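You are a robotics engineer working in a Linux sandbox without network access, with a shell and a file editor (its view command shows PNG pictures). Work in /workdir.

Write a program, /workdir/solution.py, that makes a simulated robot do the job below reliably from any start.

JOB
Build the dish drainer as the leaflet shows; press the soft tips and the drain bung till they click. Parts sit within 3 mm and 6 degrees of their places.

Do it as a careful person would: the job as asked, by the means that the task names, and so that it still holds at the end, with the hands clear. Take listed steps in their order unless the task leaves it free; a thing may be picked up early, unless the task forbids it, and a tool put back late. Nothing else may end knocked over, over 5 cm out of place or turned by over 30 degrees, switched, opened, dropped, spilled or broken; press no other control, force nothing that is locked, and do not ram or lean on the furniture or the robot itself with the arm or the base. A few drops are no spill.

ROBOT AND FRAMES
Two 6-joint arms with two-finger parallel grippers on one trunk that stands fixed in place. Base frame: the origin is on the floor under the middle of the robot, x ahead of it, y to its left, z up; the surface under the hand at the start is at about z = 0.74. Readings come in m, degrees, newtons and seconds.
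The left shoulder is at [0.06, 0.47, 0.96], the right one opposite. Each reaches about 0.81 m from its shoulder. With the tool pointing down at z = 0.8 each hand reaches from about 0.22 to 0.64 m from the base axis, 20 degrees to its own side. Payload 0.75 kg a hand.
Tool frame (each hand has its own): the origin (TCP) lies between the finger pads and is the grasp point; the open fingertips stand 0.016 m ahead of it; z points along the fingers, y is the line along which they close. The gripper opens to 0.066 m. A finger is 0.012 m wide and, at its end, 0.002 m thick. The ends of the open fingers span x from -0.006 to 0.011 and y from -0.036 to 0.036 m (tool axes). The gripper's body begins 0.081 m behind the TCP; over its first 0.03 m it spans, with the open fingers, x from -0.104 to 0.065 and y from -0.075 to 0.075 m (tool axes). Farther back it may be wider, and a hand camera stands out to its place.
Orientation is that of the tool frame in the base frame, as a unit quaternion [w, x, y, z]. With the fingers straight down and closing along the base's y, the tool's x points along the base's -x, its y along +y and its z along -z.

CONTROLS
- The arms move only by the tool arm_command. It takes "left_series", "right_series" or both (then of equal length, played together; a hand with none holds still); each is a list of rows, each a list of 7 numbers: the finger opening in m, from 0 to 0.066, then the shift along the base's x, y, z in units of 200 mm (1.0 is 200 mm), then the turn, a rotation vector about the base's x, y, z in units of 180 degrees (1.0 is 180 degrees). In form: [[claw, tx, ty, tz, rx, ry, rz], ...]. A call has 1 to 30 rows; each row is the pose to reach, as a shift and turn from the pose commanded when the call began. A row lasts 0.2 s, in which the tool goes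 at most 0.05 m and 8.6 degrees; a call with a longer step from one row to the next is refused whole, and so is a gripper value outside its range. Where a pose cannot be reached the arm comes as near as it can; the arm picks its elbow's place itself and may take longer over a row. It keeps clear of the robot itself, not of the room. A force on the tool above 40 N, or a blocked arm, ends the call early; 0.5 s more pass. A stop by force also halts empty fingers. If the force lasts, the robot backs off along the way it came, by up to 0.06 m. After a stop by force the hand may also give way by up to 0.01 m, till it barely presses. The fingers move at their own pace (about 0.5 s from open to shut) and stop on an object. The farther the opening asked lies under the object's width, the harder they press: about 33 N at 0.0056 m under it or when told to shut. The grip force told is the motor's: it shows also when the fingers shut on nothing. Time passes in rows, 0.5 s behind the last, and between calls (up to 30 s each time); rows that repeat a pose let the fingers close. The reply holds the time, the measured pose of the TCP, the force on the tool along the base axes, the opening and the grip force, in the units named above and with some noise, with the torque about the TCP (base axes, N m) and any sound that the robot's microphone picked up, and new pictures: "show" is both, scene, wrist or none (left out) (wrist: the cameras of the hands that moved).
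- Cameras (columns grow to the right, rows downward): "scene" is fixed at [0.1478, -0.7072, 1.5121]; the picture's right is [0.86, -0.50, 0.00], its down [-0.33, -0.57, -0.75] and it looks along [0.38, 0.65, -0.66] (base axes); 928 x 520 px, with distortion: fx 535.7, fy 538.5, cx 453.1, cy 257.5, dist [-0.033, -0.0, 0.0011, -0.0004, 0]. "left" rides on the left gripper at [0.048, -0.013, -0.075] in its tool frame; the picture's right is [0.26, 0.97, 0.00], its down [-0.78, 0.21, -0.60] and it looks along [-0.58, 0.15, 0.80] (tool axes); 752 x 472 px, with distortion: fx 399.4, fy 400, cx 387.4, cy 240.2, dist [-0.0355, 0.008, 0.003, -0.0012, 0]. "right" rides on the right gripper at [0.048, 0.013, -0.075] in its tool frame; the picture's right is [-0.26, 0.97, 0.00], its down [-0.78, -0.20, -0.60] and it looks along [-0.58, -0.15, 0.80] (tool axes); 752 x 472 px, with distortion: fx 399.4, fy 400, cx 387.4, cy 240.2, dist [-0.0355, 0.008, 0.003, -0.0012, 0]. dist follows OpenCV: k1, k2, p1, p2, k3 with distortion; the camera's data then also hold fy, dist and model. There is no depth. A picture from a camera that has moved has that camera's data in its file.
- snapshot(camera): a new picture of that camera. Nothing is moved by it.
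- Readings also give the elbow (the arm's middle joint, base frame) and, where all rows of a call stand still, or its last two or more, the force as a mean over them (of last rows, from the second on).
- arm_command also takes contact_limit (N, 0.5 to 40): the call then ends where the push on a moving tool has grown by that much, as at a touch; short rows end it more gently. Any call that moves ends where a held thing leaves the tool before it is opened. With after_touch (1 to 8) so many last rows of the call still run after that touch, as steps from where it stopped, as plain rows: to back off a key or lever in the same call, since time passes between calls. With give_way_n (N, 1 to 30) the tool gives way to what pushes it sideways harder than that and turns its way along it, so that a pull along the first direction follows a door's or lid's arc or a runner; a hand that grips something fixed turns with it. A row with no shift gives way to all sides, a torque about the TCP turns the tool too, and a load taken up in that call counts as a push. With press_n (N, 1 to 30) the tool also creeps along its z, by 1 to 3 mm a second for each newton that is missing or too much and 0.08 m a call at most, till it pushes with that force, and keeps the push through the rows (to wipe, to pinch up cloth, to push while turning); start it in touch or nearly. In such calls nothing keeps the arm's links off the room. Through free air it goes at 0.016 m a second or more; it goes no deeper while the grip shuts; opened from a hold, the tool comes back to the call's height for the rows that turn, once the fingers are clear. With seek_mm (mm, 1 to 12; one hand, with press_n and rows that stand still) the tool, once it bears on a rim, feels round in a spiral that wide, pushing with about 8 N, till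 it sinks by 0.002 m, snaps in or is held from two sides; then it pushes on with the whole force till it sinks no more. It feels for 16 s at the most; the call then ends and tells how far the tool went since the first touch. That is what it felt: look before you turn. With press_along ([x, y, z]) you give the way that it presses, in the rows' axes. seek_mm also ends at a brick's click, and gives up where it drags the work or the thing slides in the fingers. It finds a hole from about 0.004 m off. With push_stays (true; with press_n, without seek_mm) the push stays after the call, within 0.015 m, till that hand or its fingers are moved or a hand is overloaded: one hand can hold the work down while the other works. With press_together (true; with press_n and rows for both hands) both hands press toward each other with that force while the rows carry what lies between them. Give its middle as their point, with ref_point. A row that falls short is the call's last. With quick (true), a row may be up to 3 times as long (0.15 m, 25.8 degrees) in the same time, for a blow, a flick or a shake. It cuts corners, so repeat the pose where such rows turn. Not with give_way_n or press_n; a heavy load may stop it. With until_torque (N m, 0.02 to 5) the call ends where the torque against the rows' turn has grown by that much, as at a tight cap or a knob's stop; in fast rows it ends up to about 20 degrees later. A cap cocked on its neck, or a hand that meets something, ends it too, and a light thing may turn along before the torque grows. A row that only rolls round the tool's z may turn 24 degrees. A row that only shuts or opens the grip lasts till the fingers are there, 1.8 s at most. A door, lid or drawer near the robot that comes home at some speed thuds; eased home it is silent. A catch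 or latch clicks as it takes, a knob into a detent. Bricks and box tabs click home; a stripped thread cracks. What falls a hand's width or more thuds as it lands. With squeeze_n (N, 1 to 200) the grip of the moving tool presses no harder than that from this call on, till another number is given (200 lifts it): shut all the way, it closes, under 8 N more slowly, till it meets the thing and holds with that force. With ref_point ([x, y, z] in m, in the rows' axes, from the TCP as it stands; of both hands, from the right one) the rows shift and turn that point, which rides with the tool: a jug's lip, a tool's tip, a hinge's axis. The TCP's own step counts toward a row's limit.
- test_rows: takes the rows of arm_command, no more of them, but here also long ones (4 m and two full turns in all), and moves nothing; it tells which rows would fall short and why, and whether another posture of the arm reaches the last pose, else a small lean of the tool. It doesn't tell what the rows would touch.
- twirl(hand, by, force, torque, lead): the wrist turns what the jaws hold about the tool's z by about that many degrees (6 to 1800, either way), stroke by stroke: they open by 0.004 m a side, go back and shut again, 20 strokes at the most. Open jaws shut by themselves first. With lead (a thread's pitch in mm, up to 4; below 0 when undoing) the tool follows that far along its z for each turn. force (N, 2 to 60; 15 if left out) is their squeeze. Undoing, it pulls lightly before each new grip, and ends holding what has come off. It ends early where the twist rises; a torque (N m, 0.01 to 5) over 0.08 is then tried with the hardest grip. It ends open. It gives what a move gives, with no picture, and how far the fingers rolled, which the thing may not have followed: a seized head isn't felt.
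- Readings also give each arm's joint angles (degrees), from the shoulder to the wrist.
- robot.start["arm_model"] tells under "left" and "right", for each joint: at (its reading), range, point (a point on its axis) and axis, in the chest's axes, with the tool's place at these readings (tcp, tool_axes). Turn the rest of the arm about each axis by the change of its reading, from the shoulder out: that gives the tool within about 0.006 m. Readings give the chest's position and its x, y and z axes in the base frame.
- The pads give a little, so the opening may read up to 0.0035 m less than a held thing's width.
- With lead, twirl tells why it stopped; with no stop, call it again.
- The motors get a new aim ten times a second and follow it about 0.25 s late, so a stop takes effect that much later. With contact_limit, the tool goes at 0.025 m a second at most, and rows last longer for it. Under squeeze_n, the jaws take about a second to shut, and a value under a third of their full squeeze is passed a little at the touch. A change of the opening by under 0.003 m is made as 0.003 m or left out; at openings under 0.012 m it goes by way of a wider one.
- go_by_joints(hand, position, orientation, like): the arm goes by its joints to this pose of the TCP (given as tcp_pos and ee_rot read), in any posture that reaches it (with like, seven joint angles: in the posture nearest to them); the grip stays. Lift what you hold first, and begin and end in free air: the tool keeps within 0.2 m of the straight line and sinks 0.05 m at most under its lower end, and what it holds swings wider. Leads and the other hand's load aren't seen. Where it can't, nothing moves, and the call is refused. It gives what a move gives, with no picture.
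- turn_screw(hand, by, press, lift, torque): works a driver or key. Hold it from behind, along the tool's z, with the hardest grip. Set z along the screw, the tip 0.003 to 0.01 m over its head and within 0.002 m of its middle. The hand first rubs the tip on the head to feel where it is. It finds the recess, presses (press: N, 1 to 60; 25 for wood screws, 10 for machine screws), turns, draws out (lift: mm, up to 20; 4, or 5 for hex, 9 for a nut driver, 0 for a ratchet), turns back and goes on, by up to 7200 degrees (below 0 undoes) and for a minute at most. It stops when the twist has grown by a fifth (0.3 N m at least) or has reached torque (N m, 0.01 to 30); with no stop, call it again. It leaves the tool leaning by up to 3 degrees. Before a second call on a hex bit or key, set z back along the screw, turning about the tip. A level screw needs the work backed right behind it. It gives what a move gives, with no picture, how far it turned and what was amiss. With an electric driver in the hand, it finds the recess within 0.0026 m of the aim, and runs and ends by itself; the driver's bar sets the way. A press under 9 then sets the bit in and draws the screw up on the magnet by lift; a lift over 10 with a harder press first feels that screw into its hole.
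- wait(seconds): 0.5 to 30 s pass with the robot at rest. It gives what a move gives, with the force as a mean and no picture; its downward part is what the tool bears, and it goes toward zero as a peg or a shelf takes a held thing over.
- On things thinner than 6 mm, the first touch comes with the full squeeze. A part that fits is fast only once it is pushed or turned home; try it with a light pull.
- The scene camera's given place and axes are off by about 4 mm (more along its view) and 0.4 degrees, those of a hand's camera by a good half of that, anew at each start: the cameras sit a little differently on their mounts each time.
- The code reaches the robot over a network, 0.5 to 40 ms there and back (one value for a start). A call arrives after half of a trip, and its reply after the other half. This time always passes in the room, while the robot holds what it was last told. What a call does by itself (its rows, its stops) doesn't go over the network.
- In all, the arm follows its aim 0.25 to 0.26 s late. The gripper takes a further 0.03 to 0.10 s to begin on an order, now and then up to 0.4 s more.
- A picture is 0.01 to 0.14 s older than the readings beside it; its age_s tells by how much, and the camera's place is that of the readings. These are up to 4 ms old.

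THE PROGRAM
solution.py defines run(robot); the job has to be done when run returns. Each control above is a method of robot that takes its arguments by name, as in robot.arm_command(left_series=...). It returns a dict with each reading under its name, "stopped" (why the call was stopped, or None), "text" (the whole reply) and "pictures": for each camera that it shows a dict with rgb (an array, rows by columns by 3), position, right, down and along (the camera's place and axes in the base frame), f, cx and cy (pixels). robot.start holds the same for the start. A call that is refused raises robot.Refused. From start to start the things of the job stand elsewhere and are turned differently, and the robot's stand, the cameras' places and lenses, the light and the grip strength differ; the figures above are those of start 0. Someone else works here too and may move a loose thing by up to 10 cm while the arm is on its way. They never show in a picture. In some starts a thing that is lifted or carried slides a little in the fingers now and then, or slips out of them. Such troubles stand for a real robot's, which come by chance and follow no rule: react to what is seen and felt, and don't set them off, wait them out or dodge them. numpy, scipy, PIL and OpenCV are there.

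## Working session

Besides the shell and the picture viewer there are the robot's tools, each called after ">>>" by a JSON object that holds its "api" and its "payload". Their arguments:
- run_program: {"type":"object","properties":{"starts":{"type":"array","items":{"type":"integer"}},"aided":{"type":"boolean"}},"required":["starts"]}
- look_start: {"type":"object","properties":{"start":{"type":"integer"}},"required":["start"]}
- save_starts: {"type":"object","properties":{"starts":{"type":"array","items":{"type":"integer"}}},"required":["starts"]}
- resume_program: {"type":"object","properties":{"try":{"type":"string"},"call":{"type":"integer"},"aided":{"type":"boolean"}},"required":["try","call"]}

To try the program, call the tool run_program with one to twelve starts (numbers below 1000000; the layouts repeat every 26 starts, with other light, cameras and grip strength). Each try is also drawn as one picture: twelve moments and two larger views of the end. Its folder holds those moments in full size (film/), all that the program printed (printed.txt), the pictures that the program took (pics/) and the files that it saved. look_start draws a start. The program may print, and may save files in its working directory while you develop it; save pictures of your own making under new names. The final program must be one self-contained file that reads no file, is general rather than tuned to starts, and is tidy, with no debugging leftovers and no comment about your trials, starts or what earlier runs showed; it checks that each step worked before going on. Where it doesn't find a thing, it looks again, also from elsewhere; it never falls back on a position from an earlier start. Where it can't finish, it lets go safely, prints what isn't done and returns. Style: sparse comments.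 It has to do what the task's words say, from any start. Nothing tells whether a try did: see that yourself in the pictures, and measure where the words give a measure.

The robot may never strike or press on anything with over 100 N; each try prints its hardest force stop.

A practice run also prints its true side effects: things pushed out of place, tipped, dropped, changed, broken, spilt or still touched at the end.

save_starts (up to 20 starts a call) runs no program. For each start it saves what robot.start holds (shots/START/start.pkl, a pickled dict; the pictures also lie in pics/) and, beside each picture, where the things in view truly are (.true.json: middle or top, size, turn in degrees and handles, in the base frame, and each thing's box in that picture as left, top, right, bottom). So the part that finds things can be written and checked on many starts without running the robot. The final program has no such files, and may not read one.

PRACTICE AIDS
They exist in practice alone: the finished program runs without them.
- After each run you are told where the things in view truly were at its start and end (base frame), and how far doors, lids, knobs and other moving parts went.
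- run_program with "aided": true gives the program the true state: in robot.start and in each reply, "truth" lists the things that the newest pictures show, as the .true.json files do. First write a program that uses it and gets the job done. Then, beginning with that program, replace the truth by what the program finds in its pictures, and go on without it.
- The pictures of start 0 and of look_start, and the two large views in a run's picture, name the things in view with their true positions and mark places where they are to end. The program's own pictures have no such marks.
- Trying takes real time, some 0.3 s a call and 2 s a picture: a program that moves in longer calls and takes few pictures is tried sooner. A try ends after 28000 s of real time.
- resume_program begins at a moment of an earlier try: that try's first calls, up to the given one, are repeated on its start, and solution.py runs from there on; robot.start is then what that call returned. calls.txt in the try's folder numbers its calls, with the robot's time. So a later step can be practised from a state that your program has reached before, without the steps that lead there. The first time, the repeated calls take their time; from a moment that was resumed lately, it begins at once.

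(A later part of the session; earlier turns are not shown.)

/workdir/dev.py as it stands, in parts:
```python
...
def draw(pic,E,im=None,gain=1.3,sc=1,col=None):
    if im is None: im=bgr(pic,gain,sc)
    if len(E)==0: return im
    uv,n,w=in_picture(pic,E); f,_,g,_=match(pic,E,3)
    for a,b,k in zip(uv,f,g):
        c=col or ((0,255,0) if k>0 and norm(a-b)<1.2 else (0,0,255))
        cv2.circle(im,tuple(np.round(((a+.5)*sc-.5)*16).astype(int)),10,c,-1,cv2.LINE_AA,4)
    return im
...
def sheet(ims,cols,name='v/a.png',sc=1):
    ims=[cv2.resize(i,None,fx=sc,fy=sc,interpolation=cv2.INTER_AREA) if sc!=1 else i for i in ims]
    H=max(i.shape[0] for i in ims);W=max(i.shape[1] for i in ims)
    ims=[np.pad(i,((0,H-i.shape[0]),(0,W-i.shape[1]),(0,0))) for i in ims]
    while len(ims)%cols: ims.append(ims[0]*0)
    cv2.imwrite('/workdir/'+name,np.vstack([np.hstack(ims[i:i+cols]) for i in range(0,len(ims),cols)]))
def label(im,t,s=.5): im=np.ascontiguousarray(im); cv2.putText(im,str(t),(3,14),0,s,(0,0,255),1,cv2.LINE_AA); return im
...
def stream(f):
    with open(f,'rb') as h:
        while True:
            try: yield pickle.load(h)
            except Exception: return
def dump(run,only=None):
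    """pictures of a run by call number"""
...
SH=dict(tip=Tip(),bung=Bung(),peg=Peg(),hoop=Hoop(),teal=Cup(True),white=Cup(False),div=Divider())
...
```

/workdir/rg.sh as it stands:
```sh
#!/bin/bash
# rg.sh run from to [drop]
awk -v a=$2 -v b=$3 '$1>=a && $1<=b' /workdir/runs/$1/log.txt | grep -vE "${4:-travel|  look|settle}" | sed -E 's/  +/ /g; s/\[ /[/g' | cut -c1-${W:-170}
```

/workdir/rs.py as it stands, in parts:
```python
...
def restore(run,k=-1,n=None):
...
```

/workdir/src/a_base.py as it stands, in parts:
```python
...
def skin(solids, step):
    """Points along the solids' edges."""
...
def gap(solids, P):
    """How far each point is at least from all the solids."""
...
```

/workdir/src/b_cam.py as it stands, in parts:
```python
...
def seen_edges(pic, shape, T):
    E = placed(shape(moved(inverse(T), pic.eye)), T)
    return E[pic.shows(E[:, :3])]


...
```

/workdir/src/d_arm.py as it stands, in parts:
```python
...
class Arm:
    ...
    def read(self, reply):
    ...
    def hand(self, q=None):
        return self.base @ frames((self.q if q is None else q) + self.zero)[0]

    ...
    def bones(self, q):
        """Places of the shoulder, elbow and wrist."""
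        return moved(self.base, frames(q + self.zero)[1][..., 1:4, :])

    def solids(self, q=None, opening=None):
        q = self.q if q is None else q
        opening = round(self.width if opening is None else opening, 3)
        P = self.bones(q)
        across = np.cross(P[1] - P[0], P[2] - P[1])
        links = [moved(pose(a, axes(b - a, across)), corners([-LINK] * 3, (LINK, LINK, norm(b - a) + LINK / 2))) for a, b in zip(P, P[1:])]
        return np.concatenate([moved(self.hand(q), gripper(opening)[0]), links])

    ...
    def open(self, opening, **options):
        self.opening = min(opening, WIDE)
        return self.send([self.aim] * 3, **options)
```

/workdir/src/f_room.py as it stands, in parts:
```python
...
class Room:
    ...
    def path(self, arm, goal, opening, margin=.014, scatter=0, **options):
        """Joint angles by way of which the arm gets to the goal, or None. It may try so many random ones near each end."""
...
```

```bash
cd /workdir; cat > t.py <<'E'
from dev import *
R=list(stream('/workdir/runs/027_start228/replies.pkl'))
for n in (362,363,365,367,368):
    name,kw,r=R[n]
    print(n,{k:v for k,v in r.items() if not k.startswith(('left','right','chest','text'))}); print(r['text'][-700:])
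    print(np.array(kw['left_series'])[:6])
E
python t.py; sed -n 360,370p runs/027_start228/calls.txt | cut -c1-300
```

```text
362 {'stopped': None, 'time': 708.4, 'pictures': {}}
angles: [14.1, 70.7, 0.0, 22.7, 63.0, 77.0, 153.3]
left_elbow: [0.354, 0.3959, 1.0028]
left hand out of reach, approached as far as the arm can: row 1 (row 1: joint 2 at its end (1 is at the shoulder); short by 0.015 m and 6.0 degrees)
right_tcp_pos: [0.3217, -0.4932, 1.0585]
right_ee_rot: [0.084, 0.048, 0.995, -0.004]
right_wrist_force: [10.5, 0.0, 4.4]
right_ft_torque: [0.05, -0.32, 0.0]
right_width: 0.0296
right_grip_force: 0.0
right_joint angles: [-5.0, -24.6, 0.0, 115.1, -0.1, 79.9, 0.4]
right_elbow: [-0.011, -0.4638, 1.2578]
left joints allow a turn about the tool's z of: [320.0, -20.0]
chest position: [-0.0001, 0.0, 0.96]
chest axes: [[1.0, 0.0, 0.0], [0.0, 1.0, 0.0], [0.0, 0.0, 1.0]]
[[ 0.03  0.07  0.01 -0.04 -0.01  0.04  0.01]
 [ 0.03  0.13  0.02 -0.09 -0.03  0.07  0.02]
 [ 0.03  0.18  0.04 -0.14 -0.04  0.11  0.03]
 [ 0.03  0.22  0.07 -0.19 -0.05  0.15  0.04]
 [ 0.03  0.25  0.11 -0.25 -0.05  0.18  0.04]
 [ 0.03  0.28  0.16 -0.31 -0.06  0.22  0.05]]
363 {'stopped': None, 'time': 709.3, 'pictures': {}}
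gles: [14.3, 70.7, 0.0, 23.6, 61.1, 79.1, 147.7]
left_elbow: [0.3531, 0.3949, 1.0029]
left hand out of reach, approached as far as the arm can: row 2 (row 2: joint 2 at its end (1 is at the shoulder); short by 0.018 m and 7.0 degrees)
right_tcp_pos: [0.3215, -0.4932, 1.0583]
right_ee_rot: [0.084, 0.048, 0.995, -0.004]
right_wrist_force: [8.7, -0.4, 4.0]
right_ft_torque: [0.04, -0.29, 0.01]
right_width: 0.0296
right_grip_force: 0.0
right_joint angles: [-5.0, -24.7, 0.0, 115.1, -0.1, 79.9, 0.4]
right_elbow: [-0.011, -0.4641, 1.2569]
left joints allow a turn about the tool's z of: [320.0, -20.0]
chest position: [-0.0001, 0.0, 0.96]
chest axes: [[1.0, 0.0, 0.0], [0.0, 1.0, 0.0], [0.0, 0.0, 1.0]]
[[ 0.03 -0.05 -0.   -0.08  0.01 -0.02 -0.03]
 [ 0.03 -0.11 -0.   -0.16  0.03 -0.04 -0.07]
 [ 0.03 -0.16  0.   -0.24  0.04 -0.05 -0.1 ]
 [ 0.03 -0.22  0.01 -0.31  0.06 -0.07 -0.14]
 [ 0.03 -0.28  0.02 -0.39  0.07 -0.09 -0.17]
 [ 0.03 -0.34  0.03 -0.46  0.08 -0.1  -0.21]]
365 {'stopped': None, 'time': 712.1, 'pictures': {}}
int angles: [16.9, 61.6, 0.0, 47.1, 69.7, 39.7, 174.9]
left_elbow: [0.3398, 0.3849, 1.05]
left hand out of reach, approached as far as the arm can: row 7 (row 7: joint 6 at its end (1 is at the shoulder); short by 0.01 m and 5.0 degrees)
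right_tcp_pos: [0.321, -0.4934, 1.0578]
right_ee_rot: [0.084, 0.048, 0.995, -0.004]
right_wrist_force: [8.5, -0.9, 2.2]
right_ft_torque: [0.04, -0.24, 0.01]
right_width: 0.0296
right_grip_force: 0.0
right_joint angles: [-5.0, -24.7, 0.0, 115.2, -0.1, 79.9, 0.4]
right_elbow: [-0.011, -0.4641, 1.2569]
left joints allow a turn about the tool's z of: [350.0, 0.0]
chest position: [-0.0001, 0.0, 0.96]
chest axes: [[1.0, 0.0, 0.0], [0.0, 1.0, 0.0], [0.0, 0.0, 1.0]]
[[ 0.03  0.06 -0.    0.   -0.01  0.02  0.04]
 [ 0.03  0.12 -0.    0.   -0.02  0.04  0.08]
 [ 0.03  0.19 -0.    0.   -0.02  0.06  0.13]
 [ 0.03  0.25 -0.    0.   -0.03  0.07  0.17]
 [ 0.03  0.31  0.    0.01 -0.04  0.09  0.21]
 [ 0.03  0.37  0.    0.01 -0.05  0.11  0.25]]
367 {'stopped': None, 'time': 714.0, 'pictures': {}}
 angles: [17.1, 61.1, 0.0, 48.3, 70.1, 38.5, 175.1]
left_elbow: [0.338, 0.384, 1.0529]
left hand out of reach, approached as far as the arm can: row 1 (row 1: joint 6 at its end (1 is at the shoulder); short by 0.013 m and 6.0 degrees)
right_tcp_pos: [0.3211, -0.4933, 1.0579]
right_ee_rot: [0.084, 0.049, 0.995, -0.004]
right_wrist_force: [-1.4, -0.5, -1.6]
right_ft_torque: [0.09, 0.29, 0.04]
right_width: 0.0296
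right_grip_force: 0.1
right_joint angles: [-5.0, -24.7, 0.0, 115.2, -0.1, 79.9, 0.5]
right_elbow: [-0.011, -0.4641, 1.2569]
left joints allow a turn about the tool's z of: [350.0, 0.0]
chest position: [-0.0001, 0.0, 0.96]
chest axes: [[1.0, 0.0, 0.0], [0.0, 1.0, 0.0], [0.0, 0.0, 1.0]]
[[ 0.03  0.06 -0.03  0.   -0.01  0.02  0.04]
 [ 0.03  0.12 -0.05  0.01 -0.01  0.03  0.07]
 [ 0.03  0.17 -0.06  0.01 -0.02  0.05  0.11]
 [ 0.03  0.22 -0.06  0.   -0.03  0.07  0.14]
 [ 0.03  0.27 -0.05 -0.   -0.03  0.09  0.18]
 [ 0.03  0.31 -0.03 -0.01 -0.04  0.1   0.21]]
368 {'stopped': 'stopped in row 11 (left hand): the force on the tool passed its limit at 40 N (the readings are from after the stop); the commanded pose is now the measured one', 'time': 716.6, 'stops so far': '1, the hardest at 40 N', 'stopped in row 11 (left hand)': 'the force on the tool passed its limit at 40 N (the readings are from after the stop); the commanded pose is now the measured one', 'pictures': {}}

left_elbow: [0.3391, 0.3769, 1.043]
right_tcp_pos: [0.3213, -0.4937, 1.0582]
right_ee_rot: [0.084, 0.049, 0.995, -0.004]
right_wrist_force: [-1.7, 1.2, -2.1]
right_ft_torque: [-0.11, -0.13, 0.0]
right_width: 0.0296
right_grip_force: 0.1
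right_joint angles: [-5.1, -24.7, 0.0, 115.2, 0.0, 79.9, 0.4]
right_elbow: [-0.011, -0.4641, 1.2569]
left joints allow a turn about the tool's z of: [310.0, -30.0]
chest position: [-0.0001, 0.0, 0.96]
chest axes: [[1.0, 0.0, 0.0], [0.0, 1.0, 0.0], [0.0, 0.0, 1.0]]
stops so far: 1, the hardest at 40 N
stopped in row 11 (left hand): the force on the tool passed its limit at 40 N (the readings are from after the stop); the commanded pose is now the measured one
[[ 0.03 -0.05 -0.01 -0.07  0.02 -0.02 -0.03]
 [ 0.03 -0.1  -0.02 -0.13  0.04 -0.04 -0.06]
 [ 0.03 -0.15 -0.02 -0.19  0.05 -0.06 -0.09]
 [ 0.03 -0.2  -0.02 -0.25  0.07 -0.07 -0.12]
 [ 0.03 -0.25 -0.03 -0.31  0.09 -0.09 -0.16]
 [ 0.03 -0.3  -0.02 -0.37  0.11 -0.11 -0.19]]
360 702.2 s arm_command
361 707.0 s arm_command
362 708.4 s arm_command
363 709.3 s arm_command
364 710.1 s arm_command
365 712.1 s arm_command
366 713.1 s arm_command
367 714.0 s arm_command
368 716.6 s arm_command
369 717.6 s arm_command
370 719.8 s arm_command
```

```bash
cd /workdir; cat > t.py <<'E'
from dev import *
for d in sorted(glob.glob('/workdir/runs/02[2-7]_start*')):
    if not os.path.exists(d+'/replies.pkl'): continue
    R=list(stream(d+'/replies.pkl'))
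    for n,(name,kw,r) in enumerate(R):
        t=r.get('text','')
        for l in t.split('\n'):
            if 'reach' in l or 'short' in l or 'block' in l or 'left the' in l:
                rows=kw.get('left_series') or kw.get('right_series'); s='left' if 'left_series' in kw else 'right'
                print(d[-12:],n,name,len(rows) if rows else '',r.get(s+'_joint angles'),l[-110:])
E
python t.py; W=200 ./rg.sh 027_start228 322 347 'XXXX'
```

```text
023_start219 590 arm_command 6 [15.8, 55.4, 0.0, 41.9, 1.1, 50.9, 8.7] stopped in row 6 (right hand): the held thing left the tool; the commanded pose is now the measured one
024_start305 2615 arm_command 21 [41.4, 32.8, 0.0, 79.1, 26.4, 47.5, -124.2] stopped in row 8 (left hand): the held thing left the tool; the commanded pose is now the measured one
024_start305 4675 arm_command 3 [51.1, 67.6, 0.0, 33.2, 17.4, 52.7, 150.1] far as the arm can: row 1 (row 1: joint 2 at its end (1 is at the shoulder); short by 0.008 m and 1.0 degrees)
024_start305 4712 arm_command 3 [23.5, 36.4, 0.0, 119.6, 93.5, 50.2, -154.7] stopped in row 1 (left hand): the held thing left the tool; the commanded pose is now the measured one
024_start305 4825 arm_command 3 [51.6, 67.0, 0.0, 34.2, 15.5, 52.0, 150.9] far as the arm can: row 2 (row 2: joint 2 at its end (1 is at the shoulder); short by 0.007 m and 1.0 degrees)
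024_start306 588 arm_command 30 [41.5, 39.5, 0.0, 80.6, 55.9, 75.9, 21.0] stopped in row 20 (left hand): the arm was blocked; the commanded pose is now the measured one
024_start306 593 arm_command 22 [40.9, 39.2, 0.0, 81.8, 63.2, 76.1, 20.8] stopped in row 5 (left hand): the arm was blocked; the commanded pose is now the measured one
024_start306 597 go_by_joints  [-6.8, -25.3, 0.0, 114.0, 0.3, 81.0, -1.2] stopped (left hand): the held thing left the tool; the commanded pose is now the measured one
024_start306 1318 arm_command 18 [55.3, 37.6, 0.0, 64.1, -11.9, 47.1, 90.1] hed as far as the arm can: row 13 (row 13: the arm would meet the other arm; short by 0.009 m and 5.0 degrees)
024_start306 1343 arm_command 23 [28.1, 50.0, 0.0, 49.8, 36.5, 65.9, -175.3] r as the arm can: row 21 (row 21: joint 6 at its end (1 is at the shoulder); short by 0.003 m and 3.0 degrees)
024_start306 1344 arm_command 14 [28.0, 50.1, 0.0, 49.2, 36.4, 66.4, -175.3] far as the arm can: row 1 (row 1: joint 6 at its end (1 is at the shoulder); short by 0.016 m and 8.0 degrees)
024_start306 1345 arm_command 30 [28.0, 51.6, 0.0, 45.9, 35.8, 68.5, -175.1] far as the arm can: row 1 (row 1: joint 6 at its end (1 is at the shoulder); short by 0.006 m and 6.0 degrees)
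024_start306 1347 arm_command 29 [27.7, 65.9, 0.0, 17.5, 32.6, 86.3, -172.9] far as the arm can: row 2 (row 2: joint 2 at its end (1 is at the shoulder); short by 0.006 m and 5.0 degrees)
024_start306 1348 arm_command 30 [27.7, 67.5, 0.0, 14.4, 32.5, 87.9, -172.6] reach, approached as far as the arm can: row 1 (row 1: the arm is stretched; short by 0.015 m and 7.0 degrees)
024_start306 1361 arm_command 30 [27.6, 68.3, 0.0, 13.0, 32.4, 88.5, -172.4]  reach, approached as far as the arm can: row 1 (row 1: the arm is stretched; short by 0.01 m and 5.0 degrees)
024_start306 1378 arm_command 23 [51.8, 26.0, 0.0, 90.7, -54.0, 40.5, 122.5] stopped in row 7 (right hand): the held thing left the tool; the commanded pose is now the measured one
024_start306 3012 arm_command 19 [46.7, 31.2, 0.0, 85.9, 10.8, 64.5, 60.0] stopped in row 4 (left hand): the held thing left the tool; the commanded pose is now the measured one
027_start228 239 arm_command 6 [45.8, 53.2, 0.0, 64.4, -57.3, 49.5, 94.3] ached as far as the arm can: row 3 (row 3: the arm would meet the other arm; short by 0.012 m and 0.0 degrees)
027_start228 290 arm_command 10 [14.4, 70.6, 0.0, 20.8, 62.2, 77.6, 151.7] far as the arm can: row 7 (row 7: joint 2 at its end (1 is at the shoulder); short by 0.003 m and 2.0 degrees)
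027_start228 322 arm_command 16 [14.3, 71.1, 0.0, 20.8, 62.6, 77.5, 151.5] far as the arm can: row 1 (row 1: joint 2 at its end (1 is at the shoulder); short by 0.022 m and 6.0 degrees)
027_start228 323 arm_command 20 [14.3, 71.1, 0.0, 20.7, 62.4, 77.6, 153.1] far as the arm can: row 1 (row 1: joint 2 at its end (1 is at the shoulder); short by 0.006 m and 6.0 degrees)
027_start228 324 arm_command 16 [14.3, 71.0, 0.0, 21.7, 62.4, 77.3, 153.1] far as the arm can: row 1 (row 1: joint 2 at its end (1 is at the shoulder); short by 0.018 m and 8.0 degrees)
027_start228 362 arm_command 30 [14.1, 70.7, 0.0, 22.7, 63.0, 77.0, 153.3] far as the arm can: row 1 (row 1: joint 2 at its end (1 is at the shoulder); short by 0.015 m and 6.0 degrees)
027_start228 363 arm_command 11 [14.3, 70.7, 0.0, 23.6, 61.1, 79.1, 147.7] far as the arm can: row 2 (row 2: joint 2 at its end (1 is at the shoulder); short by 0.018 m and 7.0 degrees)
027_start228 365 arm_command 30 [16.9, 61.6, 0.0, 47.1, 69.7, 39.7, 174.9]  far as the arm can: row 7 (row 7: joint 6 at its end (1 is at the shoulder); short by 0.01 m and 5.0 degrees)
027_start228 367 arm_command 30 [17.1, 61.1, 0.0, 48.3, 70.1, 38.5, 175.1] far as the arm can: row 1 (row 1: joint 6 at its end (1 is at the shoulder); short by 0.013 m and 6.0 degrees)
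027_start229 679 arm_command 25 [46.3, 22.2, 0.0, 83.2, -4.0, 73.0, -42.9] stopped in row 9 (right hand): the held thing left the tool; the commanded pose is now the measured one
322 638| look left doubt 1.0 share 0.85 support 319 [0.03 0.27 -0.11 0.02 -0. -0.03]
322 638| measure tip 2 share 0.96 support 32 [1.67 0.06 0.69 0.03 -1.22 -0.26] [0.37 0.18 0.42]
322 638| travel left 1 1.0 [-23.18 39.08 63.91 -57.85 51.02 -104.38]
323 639| look left doubt 1.0 share 0.86 support 320 [0.04 0.14 0.02 -0.01 -0.01 -0.01]
323 639| measure tip 3 share 0.93 support 46 [1.71 0.07 0.84 -0.25 -0.41 -0.19] [0.32 0.17 0.35]
323 639| travel left 1 1.0 [-23.19 39.08 63.92 -57.85 51.01 -104.38]
324 640| look left doubt 0.9 share 0.86 support 320 [0.12 0.09 -0.02 -0.03 -0.03 -0.01]
324 640| measure tip 4 share 0.89 support 58 [1.73 0.12 0.89 -0.62 -0.03 0.01] [0.31 0.16 0.33]
324 640| confirm peg share 0.89 support 236 [-0.09 0.22 -0.17 0.03 -0. 0. ]
325 642| settle [-0.88 -0.81 -0.64]
326 643| settle [-0.1 -0.23 -0.19]
327 644| sink step 3.0 force 0.9 height 13.0 [-0.68 -0.58] 0.0174
328 645| sink step 3.0 force 0.9 height 10.3 [0.26 -0.17] 0.0174
329 647| sink step 3.8 force 1.0 height 7.4 [0.1 -0.03] 0.0174
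330 648| sink step 4.7 force 1.4 height 2.4 [0.55 0.21] 0.0174
331 649| sink step 3.7 force 1.4 height 1.3 [1.11 -0.75] 0.0174
332 650| sink step 3.4 force 2.6 height 0.6 [1.83 -0.93] 0.0174
333 651| sink step 3.2 force 4.1 height 0.3 [1.01 -0.99] 0.0174
334 652| sink step 3.1 force 6.2 height 0.2 [1.05 -0.62] 0.0174
335 654| !! snap
335 654| sink step 3.1 force 9.1 height -0.8 [-0.18 0.24] 0.0174
340 660| look left doubt 0.9 share 0.85 support 313 [-0.11 0.16 -0.02 0.01 0.01 -0.05]
341 660| look right doubt 0.9 share 0.89 support 64 [-0.01 0.06 0.12 -0.02 -0.01 0.02]
341 660| check the tip on peg 3 share 0.94 support 61 [0.23 0.03 0.01 -0.1 0.12 0. ] [0.32 0.33 0.11]
341 660| ===== the tip on peg 1
341 660| travel right 1 1.0 [32.51 25.66 107.26 -27.03 59.61 20.41]
343 666| look right doubt 1.1 share 0.92 support 49 [0.16 0.2 -0.25 0.03 0. -0. ]
343 666| travel right 2 1.0 [-10.44 43.55 91.02 45.32 83.22 55.33]
344 671| look right doubt 1.6 share 0.65 support 16 [0.88 -0.52 0.43 -0.06 -0.12 -0.08]
344 671| inspect tip [-91.98 -361.79 22.89] [-0.01 0.01 1. ] share 0.89 rival 0.64 1
344 671| PICK tip right 4.7 [16.48 27.65 110.7 -0.12 40.51 3.17] [0. 0. -1.] [2.9 0.78 22. ]
344 671| travel right 2 1.0 [16.57 21.59 109.76 0.01 47.51 3.07]
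346 678| look right doubt 1.1 share 0.97 support 29 [0.2 -0.09 0.18 -0. -0.04 -0.03]
346 678| confirm tip share 0.93 support 32 [0.17 0.01 0.15 -0.2 -0.58 -0.46]
347 679| settle [0.93 0.09 0.61]
```

```bash
cd /workdir; W=200 ./rg.sh 027_start228 222 262 'XXXX'; cat > t.py <<'E'
from dev import *
R=list(stream('/workdir/runs/027_start228/replies.pkl'))
for n in range(236,243):
    name,kw,r=R[n]
    print(n,name,list(kw),r['left_joint angles'],r['left_tcp_pos'],r['right_joint angles'],r['right_tcp_pos'])
print(R[239][2]['text'])
E
python t.py
```

```text
222 469| settle [0.07 -0.04 1.98]
223 470| sink step 3.0 force 0.8 height 23.3 [0.72 -1.15] 0.0086
224 471| sink step 3.0 force 1.1 height 20.8 [0.08 -0.72] 0.0086
225 472| sink step 3.0 force 1.3 height 17.5 [0.19 -0.1 ] 0.0086
226 474| sink step 3.6 force 1.4 height 12.5 [0.63 0.57] 0.0086
227 475| sink step 5.1 force 1.1 height 6.4 [0.86 -0.13] 0.0086
228 476| sink step 4.9 force 0.9 height 0.9 [0.61 0.6 ] 0.0086
230 478| look right doubt 1.1 share 0.95 support 178 [-0.11 -0.01 -0.01 -0.01 -0.03 -0.06]
231 478| look left doubt 1.1 share 0.62 support 70 [0.03 -0.12 -0.39 0.06 0.1 -0.06]
231 478| measure peg 2 share 0.93 support 14 [2.81 1.33 14.98 -0.94 -17.86 1.58] [2. 0.7 3.41]
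231 478| bottomed True [6.74 2.88 -8.9 ]
232 480| sink step 3.0 force 0.9 height -11.1 [-0.39 0.39] 0.0086
234 482| look right doubt 1.1 share 0.97 support 168 [-0.15 -0.01 -0.13 -0.02 -0.02 -0.05]
235 483| look left doubt 1.0 share 0.64 support 60 [-0.09 0.15 0.06 -0.02 -0.02 0.02]
235 483| measure peg 2 share 0.84 support 12 [-10.28 -0.09 -1.22 -0.31 -7.65 -0.07] [1.98 0.67 2.67]
235 483| bottomed True [2.89 1.14 -2.26]
240 488| look right doubt 1.1 share 0.96 support 151 [-0.12 0.07 -0.05 -0.03 -0.03 -0.01]
241 489| look left doubt 1.0 share 0.60 support 63 [0.2 -0.07 0.03 -0.01 0. 0.01]
241 489| check peg 1 share 0.82 support 108 [1.07 0.17 -0.14 -0.05 0.07 -0. ] [0.9 0.38 0.1 ]
241 489| ===== peg 4
241 489| PICK peg right 0.8 [26.77 29.55 98.11 -44.07 49.44 100.76] [-0.57 0. -0.82] [-1.1 1.1 93.45]
241 489| travel right 2 1.0 [30.03 24.44 98.53 -41.19 54.66 99.13]
243 494| look right doubt 1.1 share 0.95 support 13 [0.11 0.31 -0.1 0.04 -0.03 0.02]
243 494| confirm peg share 0.99 support 95 [0.14 -0.88 -0.49 0.76 0.43 -0. ]
244 496| settle [1.07 1.04 0.15]
245 497| settle [0.49 0.37 0.46]
246 499| settle [-0.08 0.62 -0.46]
248 502| grasp peg right width 8.6 [2.08 0.51 0.4 0.14 -0.46 0.14]
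250 505| NEXT seat 0.5
250 505| travel right 2 1.0 [37.71 53.75 42.83 6.52 47.86 -9.65]
252 510| look right doubt 1.0 share 0.81 support 62 [-0.09 0.16 0.22 0.02 -0.01 0.02]
252 510| travel left 3 1.0 [-56.13 41.11 82.67 74.11 33.13 -45.61]
254 519| look left doubt 1.0 share 0.81 support 121 [-0.08 -0.02 -0.08 -0.02 -0.01 -0.01]
254 519| measure peg 2 share 1.00 support 124 [-0.12 -1.45 -1.44 0.97 -0.59 -0.37] [0.17 0.17 0.18]
255 520| settle [-1.74 0.13 1.42]
256 521| settle [1.99 3.05 3.96]
257 523| settle [-0.71 -1.32 -2.86]
258 524| settle [0.91 0.81 5.31]
260 526| sink step 3.0 force 1.0 height 16.8 [-0.92 -0.19] 0.0086
261 527| sink step 3.8 force 1.0 height 11.5 [-0.48 -0.06] 0.0086
262 528| sink step 5.4 force 1.0 height 5.9 [-0.49 -1.24] 0.0086
236 arm_command ['left_series'] [44.6, 56.0, 0.0, 61.5, -57.0, 48.5, 93.2] [0.5954, 0.119, 0.8065] [53.7, 38.8, 0.0, 46.0, 1.5, 52.1, 105.5] [0.4533, 0.0722, 1.0375]
237 arm_command ['left_series'] [44.6, 56.0, 0.0, 61.5, -57.0, 48.6, 93.1] [0.5955, 0.119, 0.807] [53.7, 38.9, 0.0, 46.0, 1.5, 52.1, 105.5] [0.4533, 0.0722, 1.0374]
238 arm_command ['left_series'] [44.6, 56.0, 0.0, 61.4, -57.0, 48.6, 93.1] [0.5958, 0.1187, 0.8072] [53.7, 38.9, 0.0, 46.0, 1.5, 52.1, 105.6] [0.4533, 0.0723, 1.0372]
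239 arm_command ['left_series'] [45.8, 53.2, 0.0, 64.4, -57.3, 49.5, 94.3] [0.5829, 0.1152, 0.8199] [53.7, 38.9, 0.0, 46.0, 1.5, 52.1, 105.6] [0.4533, 0.0723, 1.0371]
240 arm_command ['right_series', 'show'] [45.8, 53.2, 0.0, 64.4, -57.3, 49.5, 94.3] [0.5827, 0.1153, 0.82] [53.7, 38.9, 0.0, 46.0, 1.5, 52.1, 105.6] [0.4533, 0.0723, 1.037]
241 arm_command ['left_series', 'show'] [45.8, 53.2, 0.0, 64.4, -57.3, 49.5, 94.3] [0.5826, 0.1153, 0.8201] [53.7, 38.9, 0.0, 45.9, 1.5, 52.1, 105.6] [0.4533, 0.0722, 1.0368]
242 arm_command ['right_series'] [45.9, 53.0, 0.0, 64.5, -57.3, 49.6, 94.3] [0.5822, 0.1151, 0.8213] [30.0, 24.3, 0.0, 98.5, -40.9, 54.7, 99.0] [0.5122, -0.3328, 0.8805]
time: 487.7
left_tcp_pos: [0.5829, 0.1152, 0.8199]
left_ee_rot: [0.407, -0.113, 0.905, 0.043]
left_wrist_force: [15.2, -14.8, -7.5]
left_ft_torque: [-0.27, 0.09, -0.23]
left_width: 0.0216
left_grip_force: 0.1
left_joint angles: [45.8, 53.2, 0.0, 64.4, -57.3, 49.5, 94.3]
left_elbow: [0.252, 0.2721, 1.092]
left hand out of reach, approached as far as the arm can: row 3 (row 3: the arm would meet the other arm; short by 0.012 m and 0.0 degrees)
right_tcp_pos: [0.4533, 0.0723, 1.0371]
right_ee_rot: [0.054, 0.411, 0.835, 0.362]
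right_wrist_force: [-4.1, -6.3, 0.6]
right_ft_torque: [0.08, -0.03, 0.02]
right_width: 0.0658
right_grip_force: 0.0
right_joint angles: [53.7, 38.9, 0.0, 46.0, 1.5, 52.1, 105.6]
right_elbow: [0.1991, -0.281, 1.1559]
left joints allow a turn about the tool's z of: [270.0, -80.0]
chest position: [-0.0001, 0.0, 0.96]
chest axes: [[1.0, 0.0, 0.0], [0.0, 1.0, 0.0], [0.0, 0.0, 1.0]]
```

```bash
cd /workdir; cat rs.py; cat ed.py; cat > t.py <<'E'
from dev import *
from rs import restore
for run,n in (('027_start228',239),('024_start306',1318)):
    R=list(stream(f'/workdir/runs/{run}/replies.pkl'))
    job=restore(run,n=n); job=job[0] if isinstance(job,tuple) else job
    for a in job.arms: a.read(R[n][2])
    l,r=job.arms
    A,B=l.solids(),r.solids()
    for i,s in enumerate(A):
        g=min(gap(B,skin(s[None],.005)).min(),gap(s[None],skin(B,.005)).min()); print(i,'%.0f'%(g*1e3),end=' | ')
    print()
    for i,s in enumerate(B):
        g=min(gap(A,skin(s[None],.005)).min(),gap(s[None],skin(A,.005)).min()); print(i,'%.0f'%(g*1e3),end=' | ')
    print(); print(l.bones(l.q),r.bones(r.q),l.hand()[:3,3],r.hand()[:3,3])
E
python t.py
```

```text
from dev import *
def restore(run,k=-1,n=None):
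    S=list(stream(f'runs/{run}/states.pkl')); st=S[k] if n is None else [s for s in S if s['n']==n][0]
    class Rb: pass
    rb=Rb(); rb.start=next(stream(f'runs/{run}/replies.pkl'))[2]; A=[Arm(rb,h) for h in('left','right')]
    R=Room(A,st['kit'],np.array(rb.start['pictures']['scene']['position'])); R.wary=False; R.leaflet=st['leaflet']
    R.parts=[Part(BYNAME[n],T) for n,T,s in st['parts']]
    for p,(n,T,s) in zip(R.parts,st['parts']): p.seat=s
    A[0].partner,A[1].partner=A[1],A[0]
    for a,d in zip(A,st['arms']): a.__dict__.update(d); a.held=None if d['held'] is None else R.parts[d['held']]
    return R
if __name__=='__main__':
    R=restore('014_start112'); d=R.parts[10]; teal=R.parts[11]
    cs=Seat('c',[teal],CUP_SEATS['teal'],.011,1); teal.seat=cs
    pl=Plan(R,d,Seat('d',[d],EZ*.003,.082,1,base=cs))
    print([(a.name,(v<np.inf).sum(),v.min()) for a,v in pl.ahead.items()])
    print([(a.name,(pl.table(a,d.T[None],LIFT)[0]<np.inf).sum()) for a in R.arms])
    print(pl.pick(),pl.cost)
def sub(f,a,b):
    f='/workdir/src/'+f if '/' not in f else f
    s=open(f).read(); assert s.count(a)==1,(f,a,s.count(a)); open(f,'w').write(s.replace(a,b))
def cut(f,a,b,new):
    f='/workdir/src/'+f if '/' not in f else f
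    s=open(f).read(); assert s.count(a)==1,(f,a,s.count(a)); i=s.index(a); j=s.index(b,i+1) if b else len(s); open(f,'w').write(s[:i]+new+s[j:])Traceback (most recent call last):
  File "/workdir/t.py", line 5, in <module>
    job=restore(run,n=n); job=job[0] if isinstance(job,tuple) else job
  File "/workdir/rs.py", line 3, in restore
    S=list(stream(f'runs/{run}/states.pkl')); st=S[k] if n is None else [s for s in S if s['n']==n][0]
                                                                        ~~~~~~~~~~~~~~~~~~~~~~~~~~~^^^
IndexError: list index out of range
```

```bash
cd /workdir; cat > t.py <<'E'
from dev import *
from rs import restore
for run,n in (('027_start228',239),('024_start306',1318)):
    R=list(stream(f'/workdir/runs/{run}/replies.pkl'))
    m=max(s['n'] for s in stream(f'runs/{run}/states.pkl') if s['n']<=n)
    job=restore(run,n=m)
    for a in job.arms: a.held=None; a.read(R[n][2])
    l,r=job.arms
    A,B=l.solids(),r.solids()
    for i,s in enumerate(A):
        g=min(gap(B,skin(s[None],.005)).min(),gap(s[None],skin(A*0+B,.005)).min()); print(i,'%.0f'%(g*1e3),end=' | ')
    print()
    for i,s in enumerate(B):
        g=min(gap(A,skin(s[None],.005)).min(),gap(s[None],skin(A,.005)).min()); print(i,'%.0f'%(g*1e3),end=' | ')
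    print(); print(l.bones(l.q),r.bones(r.q),l.hand()[:3,3],r.hand()[:3,3])
E
python t.py; W=200 ./rg.sh 024_start306 1305 1322 XXXX
```

```text
0 185 | 1 157 | 2 164 | 3 135 | 4 111 | 5 108 | 6 74 | 7 10 | 8 130 | 9 181 | 10 7 | 
0 33 | 1 66 | 2 7 | 3 30 | 4 53 | 5 61 | 6 82 | 7 82 | 8 51 | 9 282 | 10 103 | 
[[-0.47  0.47  0.22]
 [-0.28  0.27  0.35]
 [-0.09  0.08  0.21]] [[-0.47 -0.47  0.22]
 [-0.33 -0.28  0.42]
 [-0.15 -0.04  0.44]] [0.06 0.12 0.08] [-0.08  0.07  0.3 ]
0 15 | 1 37 | 2 12 | 3 4 | 4 14 | 5 10 | 6 55 | 7 20 | 8 -11 | 9 243 | 10 55 | 
0 113 | 1 84 | 2 113 | 3 84 | 4 72 | 5 66 | 6 15 | 7 -9 | 8 90 | 9 183 | 10 -11 | 
[[-0.47  0.47  0.22]
 [-0.34  0.28  0.42]
 [-0.17  0.04  0.36]] [[-0.47 -0.47  0.22]
 [-0.32 -0.28  0.4 ]
 [-0.16 -0.08  0.24]] [-0.09 -0.03  0.19] [-0.19 -0.14  0.05]
1305 2244| travel right 1 1.0 [52.03 39.92 80.8 -2.21 81.28 -7.99]
1307 2246| settle [4.58 4.5 17.55]
1308 2248| settle [4.44 5.8 16.55]
1309 2250| settle [4.76 5.72 16.38]
1310 2251| settle [4.54 5.87 16.36]
1312 2255| !! stopped in row 10 (right hand): the force on the tool passed its limit at 40 N (the readin None
1312 2255| TROUBLE the right arm was stopped: stopped in row 10 (right hand): the force on the tool passed its limit at 40 N (the readings are from after the stop); the commanded pose is now the measu
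1316 2259| travel left 1 1.0 [-46.72 16.87 99.93 17.66 41.17 -4.09]
1317 2262| look left doubt 1.0 share 0.22 support 74 [-0.11 -0.29 -0.29 -0.07 0.04 -0.02]
1317 2262| travel left 1 1.0 [-57.47 42.2 56.02 10.6 48.08 -109.52]
1318 2266| look left doubt 1.0 share 0.26 support 61 [-0.05 -0.25 -0.05 -0.03 -0. -0.03]
1318 2266| travel left 1 1.0 [5. -25. 115. 0. 80. 0.]
1320 2272| travel right 2 1.0 [37.19 49.98 41.59 19.26 69.42 -78.87]
1321 2275| look right doubt 1.1 share 0.43 support 38 [-0.02 -0.05 0.03 -0.04 -0.01 0.02]
1321 2275| travel right 2 1.0 [60.73 49.01 44.94 -28.55 91.33 37.12]
1322 2279| look right doubt 1.3 share 0.49 support 47 [0.09 -0.15 0.19 -0.11 0.05 -0.09]
1322 2279| travel right 1 1.0 [-5. -25. 115. 0. 80. 0.]
```

```bash
cd /workdir; cat > t.py <<'E'
from dev import *
from rs import restore
import re
for d in sorted(glob.glob('runs/02[37]_start*')):
    run=d[5:]
    R=list(stream(f'/workdir/runs/{run}/replies.pkl'))
    job=restore(run,k=-1); l,r=job.arms; l.held=r.held=None
    log=open(d+'/log.txt').read().split('\n'); heads=[(int(x.split()[0]),x.split('=====')[1]) for x in log if '=====' in x]
    out=[]
    for n in range(1,len(R)):
        if 'left_tcp_pos' not in R[n][2]: continue
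        for a in job.arms: a.read(R[n][2])
        if norm(l.hand()[:3,3]-r.hand()[:3,3])>.45: continue
        A,B=l.solids(),r.solids()
        g=min(gap(B,skin(A,.012)).min(),gap(A,skin(B,.012)).min())
        if g<.016:
            h=[x for k,x in heads if k<=n]; out.append((n,round(g*1e3),h[-1].strip() if h else ''))
    G={}
    for n,g,h in out: G.setdefault(h,[]).append((n,g))
    print(run,{h:min(v,key=lambda x:x[1]) for h,v in G.items()},flush=True)
E
time python t.py
```

```text
023_start208 {'peg 2': (111, 9), 'peg 1': (188, 8)}
023_start209 {'peg 1': (157, 12), 'the divider': (700, 2)}
023_start210 {'peg 1': (150, 12)}
023_start211 {'peg 1': (155, 12), 'the divider': (678, 16)}
023_start212 {'peg 1': (159, 13)}
023_start213 {'peg 1': (169, 9)}
023_start214 {'peg 2': (86, 12), 'peg 1': (161, 10)}
023_start215 {'peg 1': (154, 11)}
023_start216 {'peg 1': (139, 11)}
023_start217 {'peg 1': (148, 12)}
023_start218 {'peg 1': (145, 8)}
023_start219 {'peg 1': (150, 15)}
027_start220 {'peg 1': (125, 13)}
027_start221 {'peg 1': (129, 11)}
027_start222 {'peg 2': (100, 10), 'peg 1': (177, 8)}
027_start223 {'peg 1': (159, 8), 'peg 4': (187, 16)}
027_start224 {'peg 1': (159, 4)}
027_start225 {'peg 1': (175, 7), 'the divider': (682, -21)}
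027_start226 {'peg 2': (109, 11), 'peg 3': (154, 11), 'peg 1': (203, 7)}
027_start227 {'peg 1': (177, 8), 'the divider': (756, -9)}
027_start228 {'peg 1': (239, 7), 'peg 4': (241, 7), 'the tip on peg 2': (273, 8), 'the divider': (950, 5)}
027_start229 {'peg 1': (168, 14), 'hoop 4': (494, 14), 'the divider': (749, 10)}
027_start230 {'peg 1': (160, 11)}
027_start231 {'peg 2': (113, 13), 'peg 1': (193, 10)}
real	0m30.738s
user	0m30.212s
sys	0m0.094s
```

```bash
cd /workdir; W=160 ./rg.sh 027_start225 664 690 'settle'; W=160 ./rg.sh 027_start227 742 760 'settle'; cat > t.py <<'E'
from dev import *
from rs import restore
for run,a0,a1 in (('027_start225',668,690),('027_start227',746,762)):
    R=list(stream(f'/workdir/runs/{run}/replies.pkl'))
    job=restore(run,k=-1); l,r=job.arms; l.held=r.held=None
    for n in range(a0,a1):
        for a in job.arms: a.read(R[n][2])
        A,B=l.solids(),r.solids()
        ga=[min(gap(B,skin(s[None],.008)).min(),gap(s[None],skin(B,.008)).min()) for s in A]
        gb=[min(gap(A,skin(s[None],.008)).min(),gap(s[None],skin(A,.008)).min()) for s in B]
        print(n,[k for k in R[n][1]],np.argmin(ga),np.argmin(gb),'%.0f'%(min(ga)*1e3),end='; ')
    print()
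E
python t.py
```

```text
665 1166| look left doubt 1.3 share 0.71 support 10 [-0.16 -0.03 -0.13 0. 0.04 -0. ]
665 1166| confirm divider share 1.00 support 32 [0.01 -0.26 0. 0. -0.02 -0.25]
671 1175| grasp divider left width 2.6 [0.34 0.88 -0.67 -0.25 0.12 0.21]
673 1178| NEXT pass 3.4
673 1178| travel left 2 1.0 [-36.12 17.26 91.62 -47.7 60.18 86.99]
675 1185| look left doubt 1.0 share 0.77 support 44 [0.08 -0.03 -0.04 -0.01 -0.04 0.03]
675 1185| travel right 1 1.0 [42.93 33.18 60.81 37.66 66.52 -128.09]
677 1190| look right doubt 1.0 share 1.00 support 5 [0.17 -0.01 -0.01 0. -0.03 -0.04]
677 1190| measure divider 2 share 0.81 support 83 [-1.47 -0.57 0.14 0.86 1.26 -1.59] [0.19 0.11 0.23]
677 1190| travel right 2 1.0 [50.73 20.77 69.32 23.91 55.97 -40.23]
679 1194| look right doubt 1.0 share 0.98 support 91 [-0.04 -0.15 0. 0.01 0.01 -0.02]
679 1194| measure divider 1 share 0.89 support 26 [5.77 0.26 9.3 -1. -14.84 0.13] [0.72 0.3 0.67]
687 1205| grasp divider right width 2.6 [0.01 1.86 -8.35 -0.54 0.22 0.04]
690 1209| NEXT seat 0.9
690 1209| travel right 2 1.0 [43.96 38.05 54.49 -14.77 73.7 42.9 ]
743 1283| look left doubt 1.1 share 0.96 support 44 [-0.01 0.14 -0.11 -0.03 -0.04 0.03]
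743 1283| travel right 2 1.0 [41.43 33.65 59.89 40.8 68.71 -122.31]
745 1288| look right doubt 1.0 share 0.98 support 5 [0.12 -0.03 -0.02 -0.01 -0.02 -0.03]
745 1288| measure divider 2 share 0.80 support 77 [3.53 -0.02 0.59 0.21 2.91 -0.27] [0.19 0.09 0.26]
745 1288| travel right 2 1.0 [49.58 18.7 74.41 28.28 51.88 -36.93]
747 1293| look right doubt 1.1 share 0.96 support 78 [0.04 -0.16 -0.01 -0.02 -0.01 -0.03]
747 1293| measure divider 1 share 0.80 support 27 [2.38 -0.46 9.25 0.05 -10.32 -0.48] [0.71 0.33 0.67]
753 1302| grasp divider right width 3.0 [0.3 0.55 0.46 0.1 -0.12 0.08]
756 1306| NEXT seat 0.5
756 1306| travel right 1 1.0 [42.69 37.33 53.79 -12.31 75.32 47.95]
758 1310| look right doubt 1.1 share 0.89 support 105 [-0.01 0.49 0.04 0. -0.02 0.04]
758 1310| travel left 1 1.0 [-33.23 38.99 68.7 -57.13 47.58 106.23]
760 1314| look left doubt 1.0 share 0.94 support 37 [-0.13 0.15 0.06 -0.01 -0. -0.01]
760 1314| measure divider 2 share 0.78 support 86 [-9.83 0.79 -3.78 -0.5 -10. -0.26] [0.2 0.2 0.18]
760 1314| confirm teal cup share 0.53 support 28 [0.51 -0.21 -0. 0.07 0.06 -0.24]
760 1314| travel right 1 1.0 [39.77 49.14 32.78 -5.08 91.71 43.06]
668 ['left_series'] 2 4 197; 669 ['left_series'] 2 4 197; 670 ['left_series', 'squeeze_n'] 2 4 199; 671 ['left_series', 'squeeze_n'] 2 4 200; 672 ['left_series'] 2 4 198; 673 ['left_series'] 2 4 192; 674 ['left_series'] 2 4 78; 675 ['left_series', 'show'] 2 4 78; 676 ['right_series'] 1 2 32; 677 ['right_series', 'show'] 1 2 32; 678 ['right_series'] 6 5 52; 679 ['right_series', 'show'] 6 5 52; 680 ['right_series'] 6 6 -1; 681 ['right_series'] 6 6 -18; 682 ['right_series'] 6 6 -21; 683 ['right_series'] 6 6 -21; 684 ['right_series'] 6 6 -20; 685 ['right_series'] 6 6 -18; 686 ['right_series', 'squeeze_n'] 6 6 -18; 687 ['right_series',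 'squeeze_n'] 6 6 -18; 688 ['left_series'] 6 6 -17; 689 ['left_series'] 6 6 -17; 
746 ['right_series'] 6 5 50; 747 ['right_series', 'show'] 6 5 50; 748 ['right_series'] 6 6 9; 749 ['right_series'] 6 6 9; 750 ['right_series'] 6 6 6; 751 ['right_series'] 6 6 -8; 752 ['right_series', 'squeeze_n'] 6 6 -8; 753 ['right_series', 'squeeze_n'] 6 6 -8; 754 ['left_series'] 6 6 -8; 755 ['left_series'] 6 6 -8; 756 ['left_series'] 6 6 -9; 757 ['right_series'] 1 4 94; 758 ['right_series', 'show'] 1 4 95; 759 ['left_series'] 6 4 41; 760 ['left_series', 'show'] 6 4 40; 761 ['right_series'] 6 4 39; 
```

```bash
cd /workdir; grep -h -B0 "measure divider 1" runs/02[37]_start*/log.txt | cut -c1-150; W=160 ./rg.sh 027_start225 690 700 'settle|travel|look'; cat > t.py <<'E'
from dev import *
ims=[]
for run,a,b in (('027_start225',677,679),('027_start227',745,747)):
    D=dump(run,[a,b,b+11,b+13,b+14,b+15])
    for n in (a,b):
        p=D[n]; T=[T for nm,T in p.parts if nm=='divider'][0]
        ims.append(label(draw(p,seen_edges(p,SH['div'].edges,T)),n))
sheet(ims,2)
E
python t.py; grep -n "class Divider" -A42 src/e_shape.py
```

```text
712 1307|   measure divider 1 share 0.74 support 26 [-1.96 -0.17 -5.89  0.17  4.75 -0.27] [0.7  0.27 0.62]
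--
697 1267|   measure divider 1 share 0.78 support 28 [-13.17  -0.65  12.1    0.74 -10.26  -0.11] [0.7  0.32 0.63]
--
662 1188|   measure divider 1 share 0.80 support 17 [-0.    0.22 -0.71 -0.19 -1.13 -0.04] [0.71 0.59 0.64]
--
673 1216|   measure divider 1 share 0.75 support 30 [-0.08 -0.68 -0.68  0.85 -0.49 -0.47] [0.7  0.2  0.61]
--
677 1206|   measure divider 1 share 0.75 support 27 [-0.11 -0.01 -0.38  0.25 -0.21 -0.19] [0.7  0.27 0.63]
--
661 1147|   measure divider 1 share 0.79 support 27 [-0.03  0.08 -0.34  0.55 -0.2   0.01] [0.7  0.22 0.63]
--
677 1257|   measure divider 1 share 0.79 support 27 [-0.19 -0.   -0.42  0.14 -0.32 -0.37] [0.7  0.29 0.63]
--
673 1167|   measure divider 1 share 0.79 support 29 [-0.18 -0.26 -0.46 -0.03 -0.52 -0.74] [0.7  0.24 0.65]
--
728 1289|   measure divider 1 share 0.79 support 30 [-0.17 -0.19 -0.56  0.69 -0.51 -0.8 ] [0.7  0.22 0.6 ]
--
647 1154|   measure divider 1 share 0.83 support 31 [-0.1  -0.15 -0.41  0.27 -0.23 -0.19] [0.71 0.26 0.62]
--
739 1368|   measure divider 1 share 0.88 support 35 [-0.17 -0.22 -0.45  0.43 -0.52 -1.22] [0.7  0.24 0.59]
--
634 1160|   measure divider 1 share 0.73 support 22 [-0.   -0.17 -0.01  0.1   0.11  0.04] [0.71 0.28 0.65]
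--
635 1120|   measure divider 1 share 0.78 support 27 [-0.11 -0.44 -0.31  0.17 -0.23 -0.31] [0.71 0.28 0.64]
--
729 1333|   measure divider 1 share 0.83 support 19 [-0.09  0.5  -0.79  0.21 -1.2  -0.1 ] [0.71 0.57 0.64]
--
672 1232|   measure divider 1 share 0.83 support 33 [-0.26  0.34 -0.72  0.27 -0.76 -0.21] [0.7  0.22 0.6 ]
--
761 1368|   measure divider 1 share 0.83 support 18 [ 0.    0.17 -0.55 -0.19 -0.89 -0.  ] [0.72 0.57 0.64]
--
679 1194|   measure divider 1 share 0.89 support 26 [  5.77   0.26   9.3   -1.   -14.84   0.13] [0.72 0.3  0.67]
--
700 1236|   measure divider 1 share 0.96 support 45 [-0.05 -0.24  0.22 -0.26  0.08  0.36] [0.75 0.12 0.51]
--
713 1261|   measure divider 1 share 0.82 support 33 [-0.32 -0.15 -0.22 -0.41 -0.56 -0.63] [0.65 0.34 0.67]
--
723 1330|   measure divider 1 share 0.74 support 18 [ 0.01  0.3  -0.38 -0.03 -0.6  -0.14] [0.72 0.54 0.63]
--
747 1293|   measure divider 1 share 0.80 support 27 [  2.38  -0.46   9.25   0.05 -10.32  -0.48] [0.71 0.33 0.67]
--
38 117|   measure divider 1 share 1.00 support 41 [ 0.06  0.32 -0.17 -0.14 -0.07 -0.37] [0.72 0.2  0.5 ]
--
70 184|   measure divider 1 share 0.77 support 30 [-0.12 -0.43  0.19 -0.47 -0.37  0.36] [0.68 0.22 0.62]
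--
943 1932|   measure divider 1 share 0.76 support 26 [-0.01 -0.05 -0.26  0.35 -0.15  0.04] [0.71 0.25 0.61]
--
745 1391|   measure divider 1 share 0.80 support 29 [-8.48 -0.38  5.22  0.65 -4.99  0.08] [0.7  0.28 0.61]
--
681 1265|   measure divider 1 share 0.82 support 29 [-14.52  -0.41   9.18  -0.01  -5.    -0.2 ] [0.7  0.33 0.62]
690 1209| NEXT seat 0.9
694 1218| measure divider 2 share 0.91 support 92 [-6.77 0.67 -5.15 -0.19 -13.81 -0.1 ] [0.16 0.16 0.17]
694 1218| confirm teal cup share 0.79 support 49 [0.46 -0.09 -0.52 0.07 0.07 0.56]
694 1218| NEXT pass 5.6
698 1232| measure divider 2 share 0.91 support 83 [-0.33 -0.48 0.39 -0. -0.03 0.73] [0.35 0.1 0.22]
700 1236| measure divider 1 share 0.96 support 45 [-0.05 -0.24 0.22 -0.26 0.08 0.36] [0.75 0.12 0.51]
239:class Divider(Shape):
240-    name, tint, core = 'divider', (ORANGE, .55), .015
241-    OUTLINE = np.array([(22, 0), (22, 80), (13.5, 80), (13.5, 102), (-13.5, 102), (-13.5, 80), (-22, 80), (-22, 0), (22, 0)]) * MM
242-
243-    def __init__(self):
244-        self.rim = np.insert(self.OUTLINE, 1, 0, axis=1)
245-        inner = np.c_[tuple(grid(np.linspace(-.015, .015, 7), [0], np.linspace(.008, .073, 12)))]
246-        tab = np.c_[tuple(grid((-.006, 0, .006), [0], (.08, .087, .094)))]
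247-        solid = np.vstack([chain(self.rim * [.95, 1, .98] + EZ * .001, .002, .004), balls(inner, .0025), balls(tab, .0025)])
248-        super().__init__((0, 0, 48), solid, np.vstack([self.rim + EY * .0015, self.rim - EY * .0015]), 2, [rot_x(np.pi / 2)])
249-        for lean in (0, 20, 35, 45, 55, 65, 80, 90, 105, 120):
250-            for point, cost in (((0, 0, 95), 0), ((-4, 0, 62), .2), ((-8, 0, 45), .2), ((-8, 0, 25), .5)):
251-                self.add_grasp(point, leaning(lean), EY, 9, 3, cost)
252-        for side, lean, height in zip(*grid((1, -1), (-40, -20, 0, 20, 40), (20, 60))):
253-            self.add_grasp((0, 0, height), rot_x(lean * DEG) @ EY * side, EX, 16.6 + abs(lean) / 10, 44, 3)
254-        self.pinches, self.flats = (self.rim[:-1] + self.rim[1:]) * .4 + self.middle * .2, SIDES[1::2]
255-
256-    def edges(self, eye):
257-        out = []
258-        for a, b in zip(self.rim, self.rim[1:]):
259-            o = unit(np.cross(b - a, -EY))
260-            face = EY * np.sign(eye[1]) * (-1 if (eye - a) @ o > 0 else 1)
261-            out.append(line(a + (b - a) * .03 + face * .0015, b - (b - a) * .03 + face * .0015, o + face, ORANGE, -1, step=.003))
262-        return np.vstack(out)
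263-
264-
265-class Leaflet:
266-    """The leaning card. Its origin is the middle of its lower edge."""
267-    LEAN = 29.6 * DEG
268-    FACE = pose((0, 0, .002), axes([-np.cos(LEAN), 0, np.sin(LEAN)], [np.sin(LEAN), 0, np.cos(LEAN)]))
269-    DARK = [[(79.6, 11), (187, 11), (187, 80), (79.6, 80)], [(-192, 213), (-102, 188.6), (-75, 226), (-166, 248.6)]]
270-    CARD = [(-210, .5), (210, .5), (210, 301), (-210, 301)]
271-
272-    def __init__(self):
273-        out = []
274-        for outline, look in [(self.CARD, (ANY, 0, .6))] + [(outline, (GREY, 1, 1.5)) for outline in self.DARK]:
275-            P = np.c_[outline + outline[:1], np.zeros(5)] * MM
276-            out += [line(a + (b - a) * .06, b - (b - a) * .06, unit(np.cross(b - a, EZ)), *look, step=.008) for a, b in zip(P, P[1:])]
277-        out[0][:, 9:11] = GREY, -1
278-        self.printed = placed(np.vstack(out), self.FACE)
279-        self.solid = moved(self.FACE, corners((-.212, -.01, -.06), (.212, .303, .002)))
280-
281-    def edges(self, eye):
```

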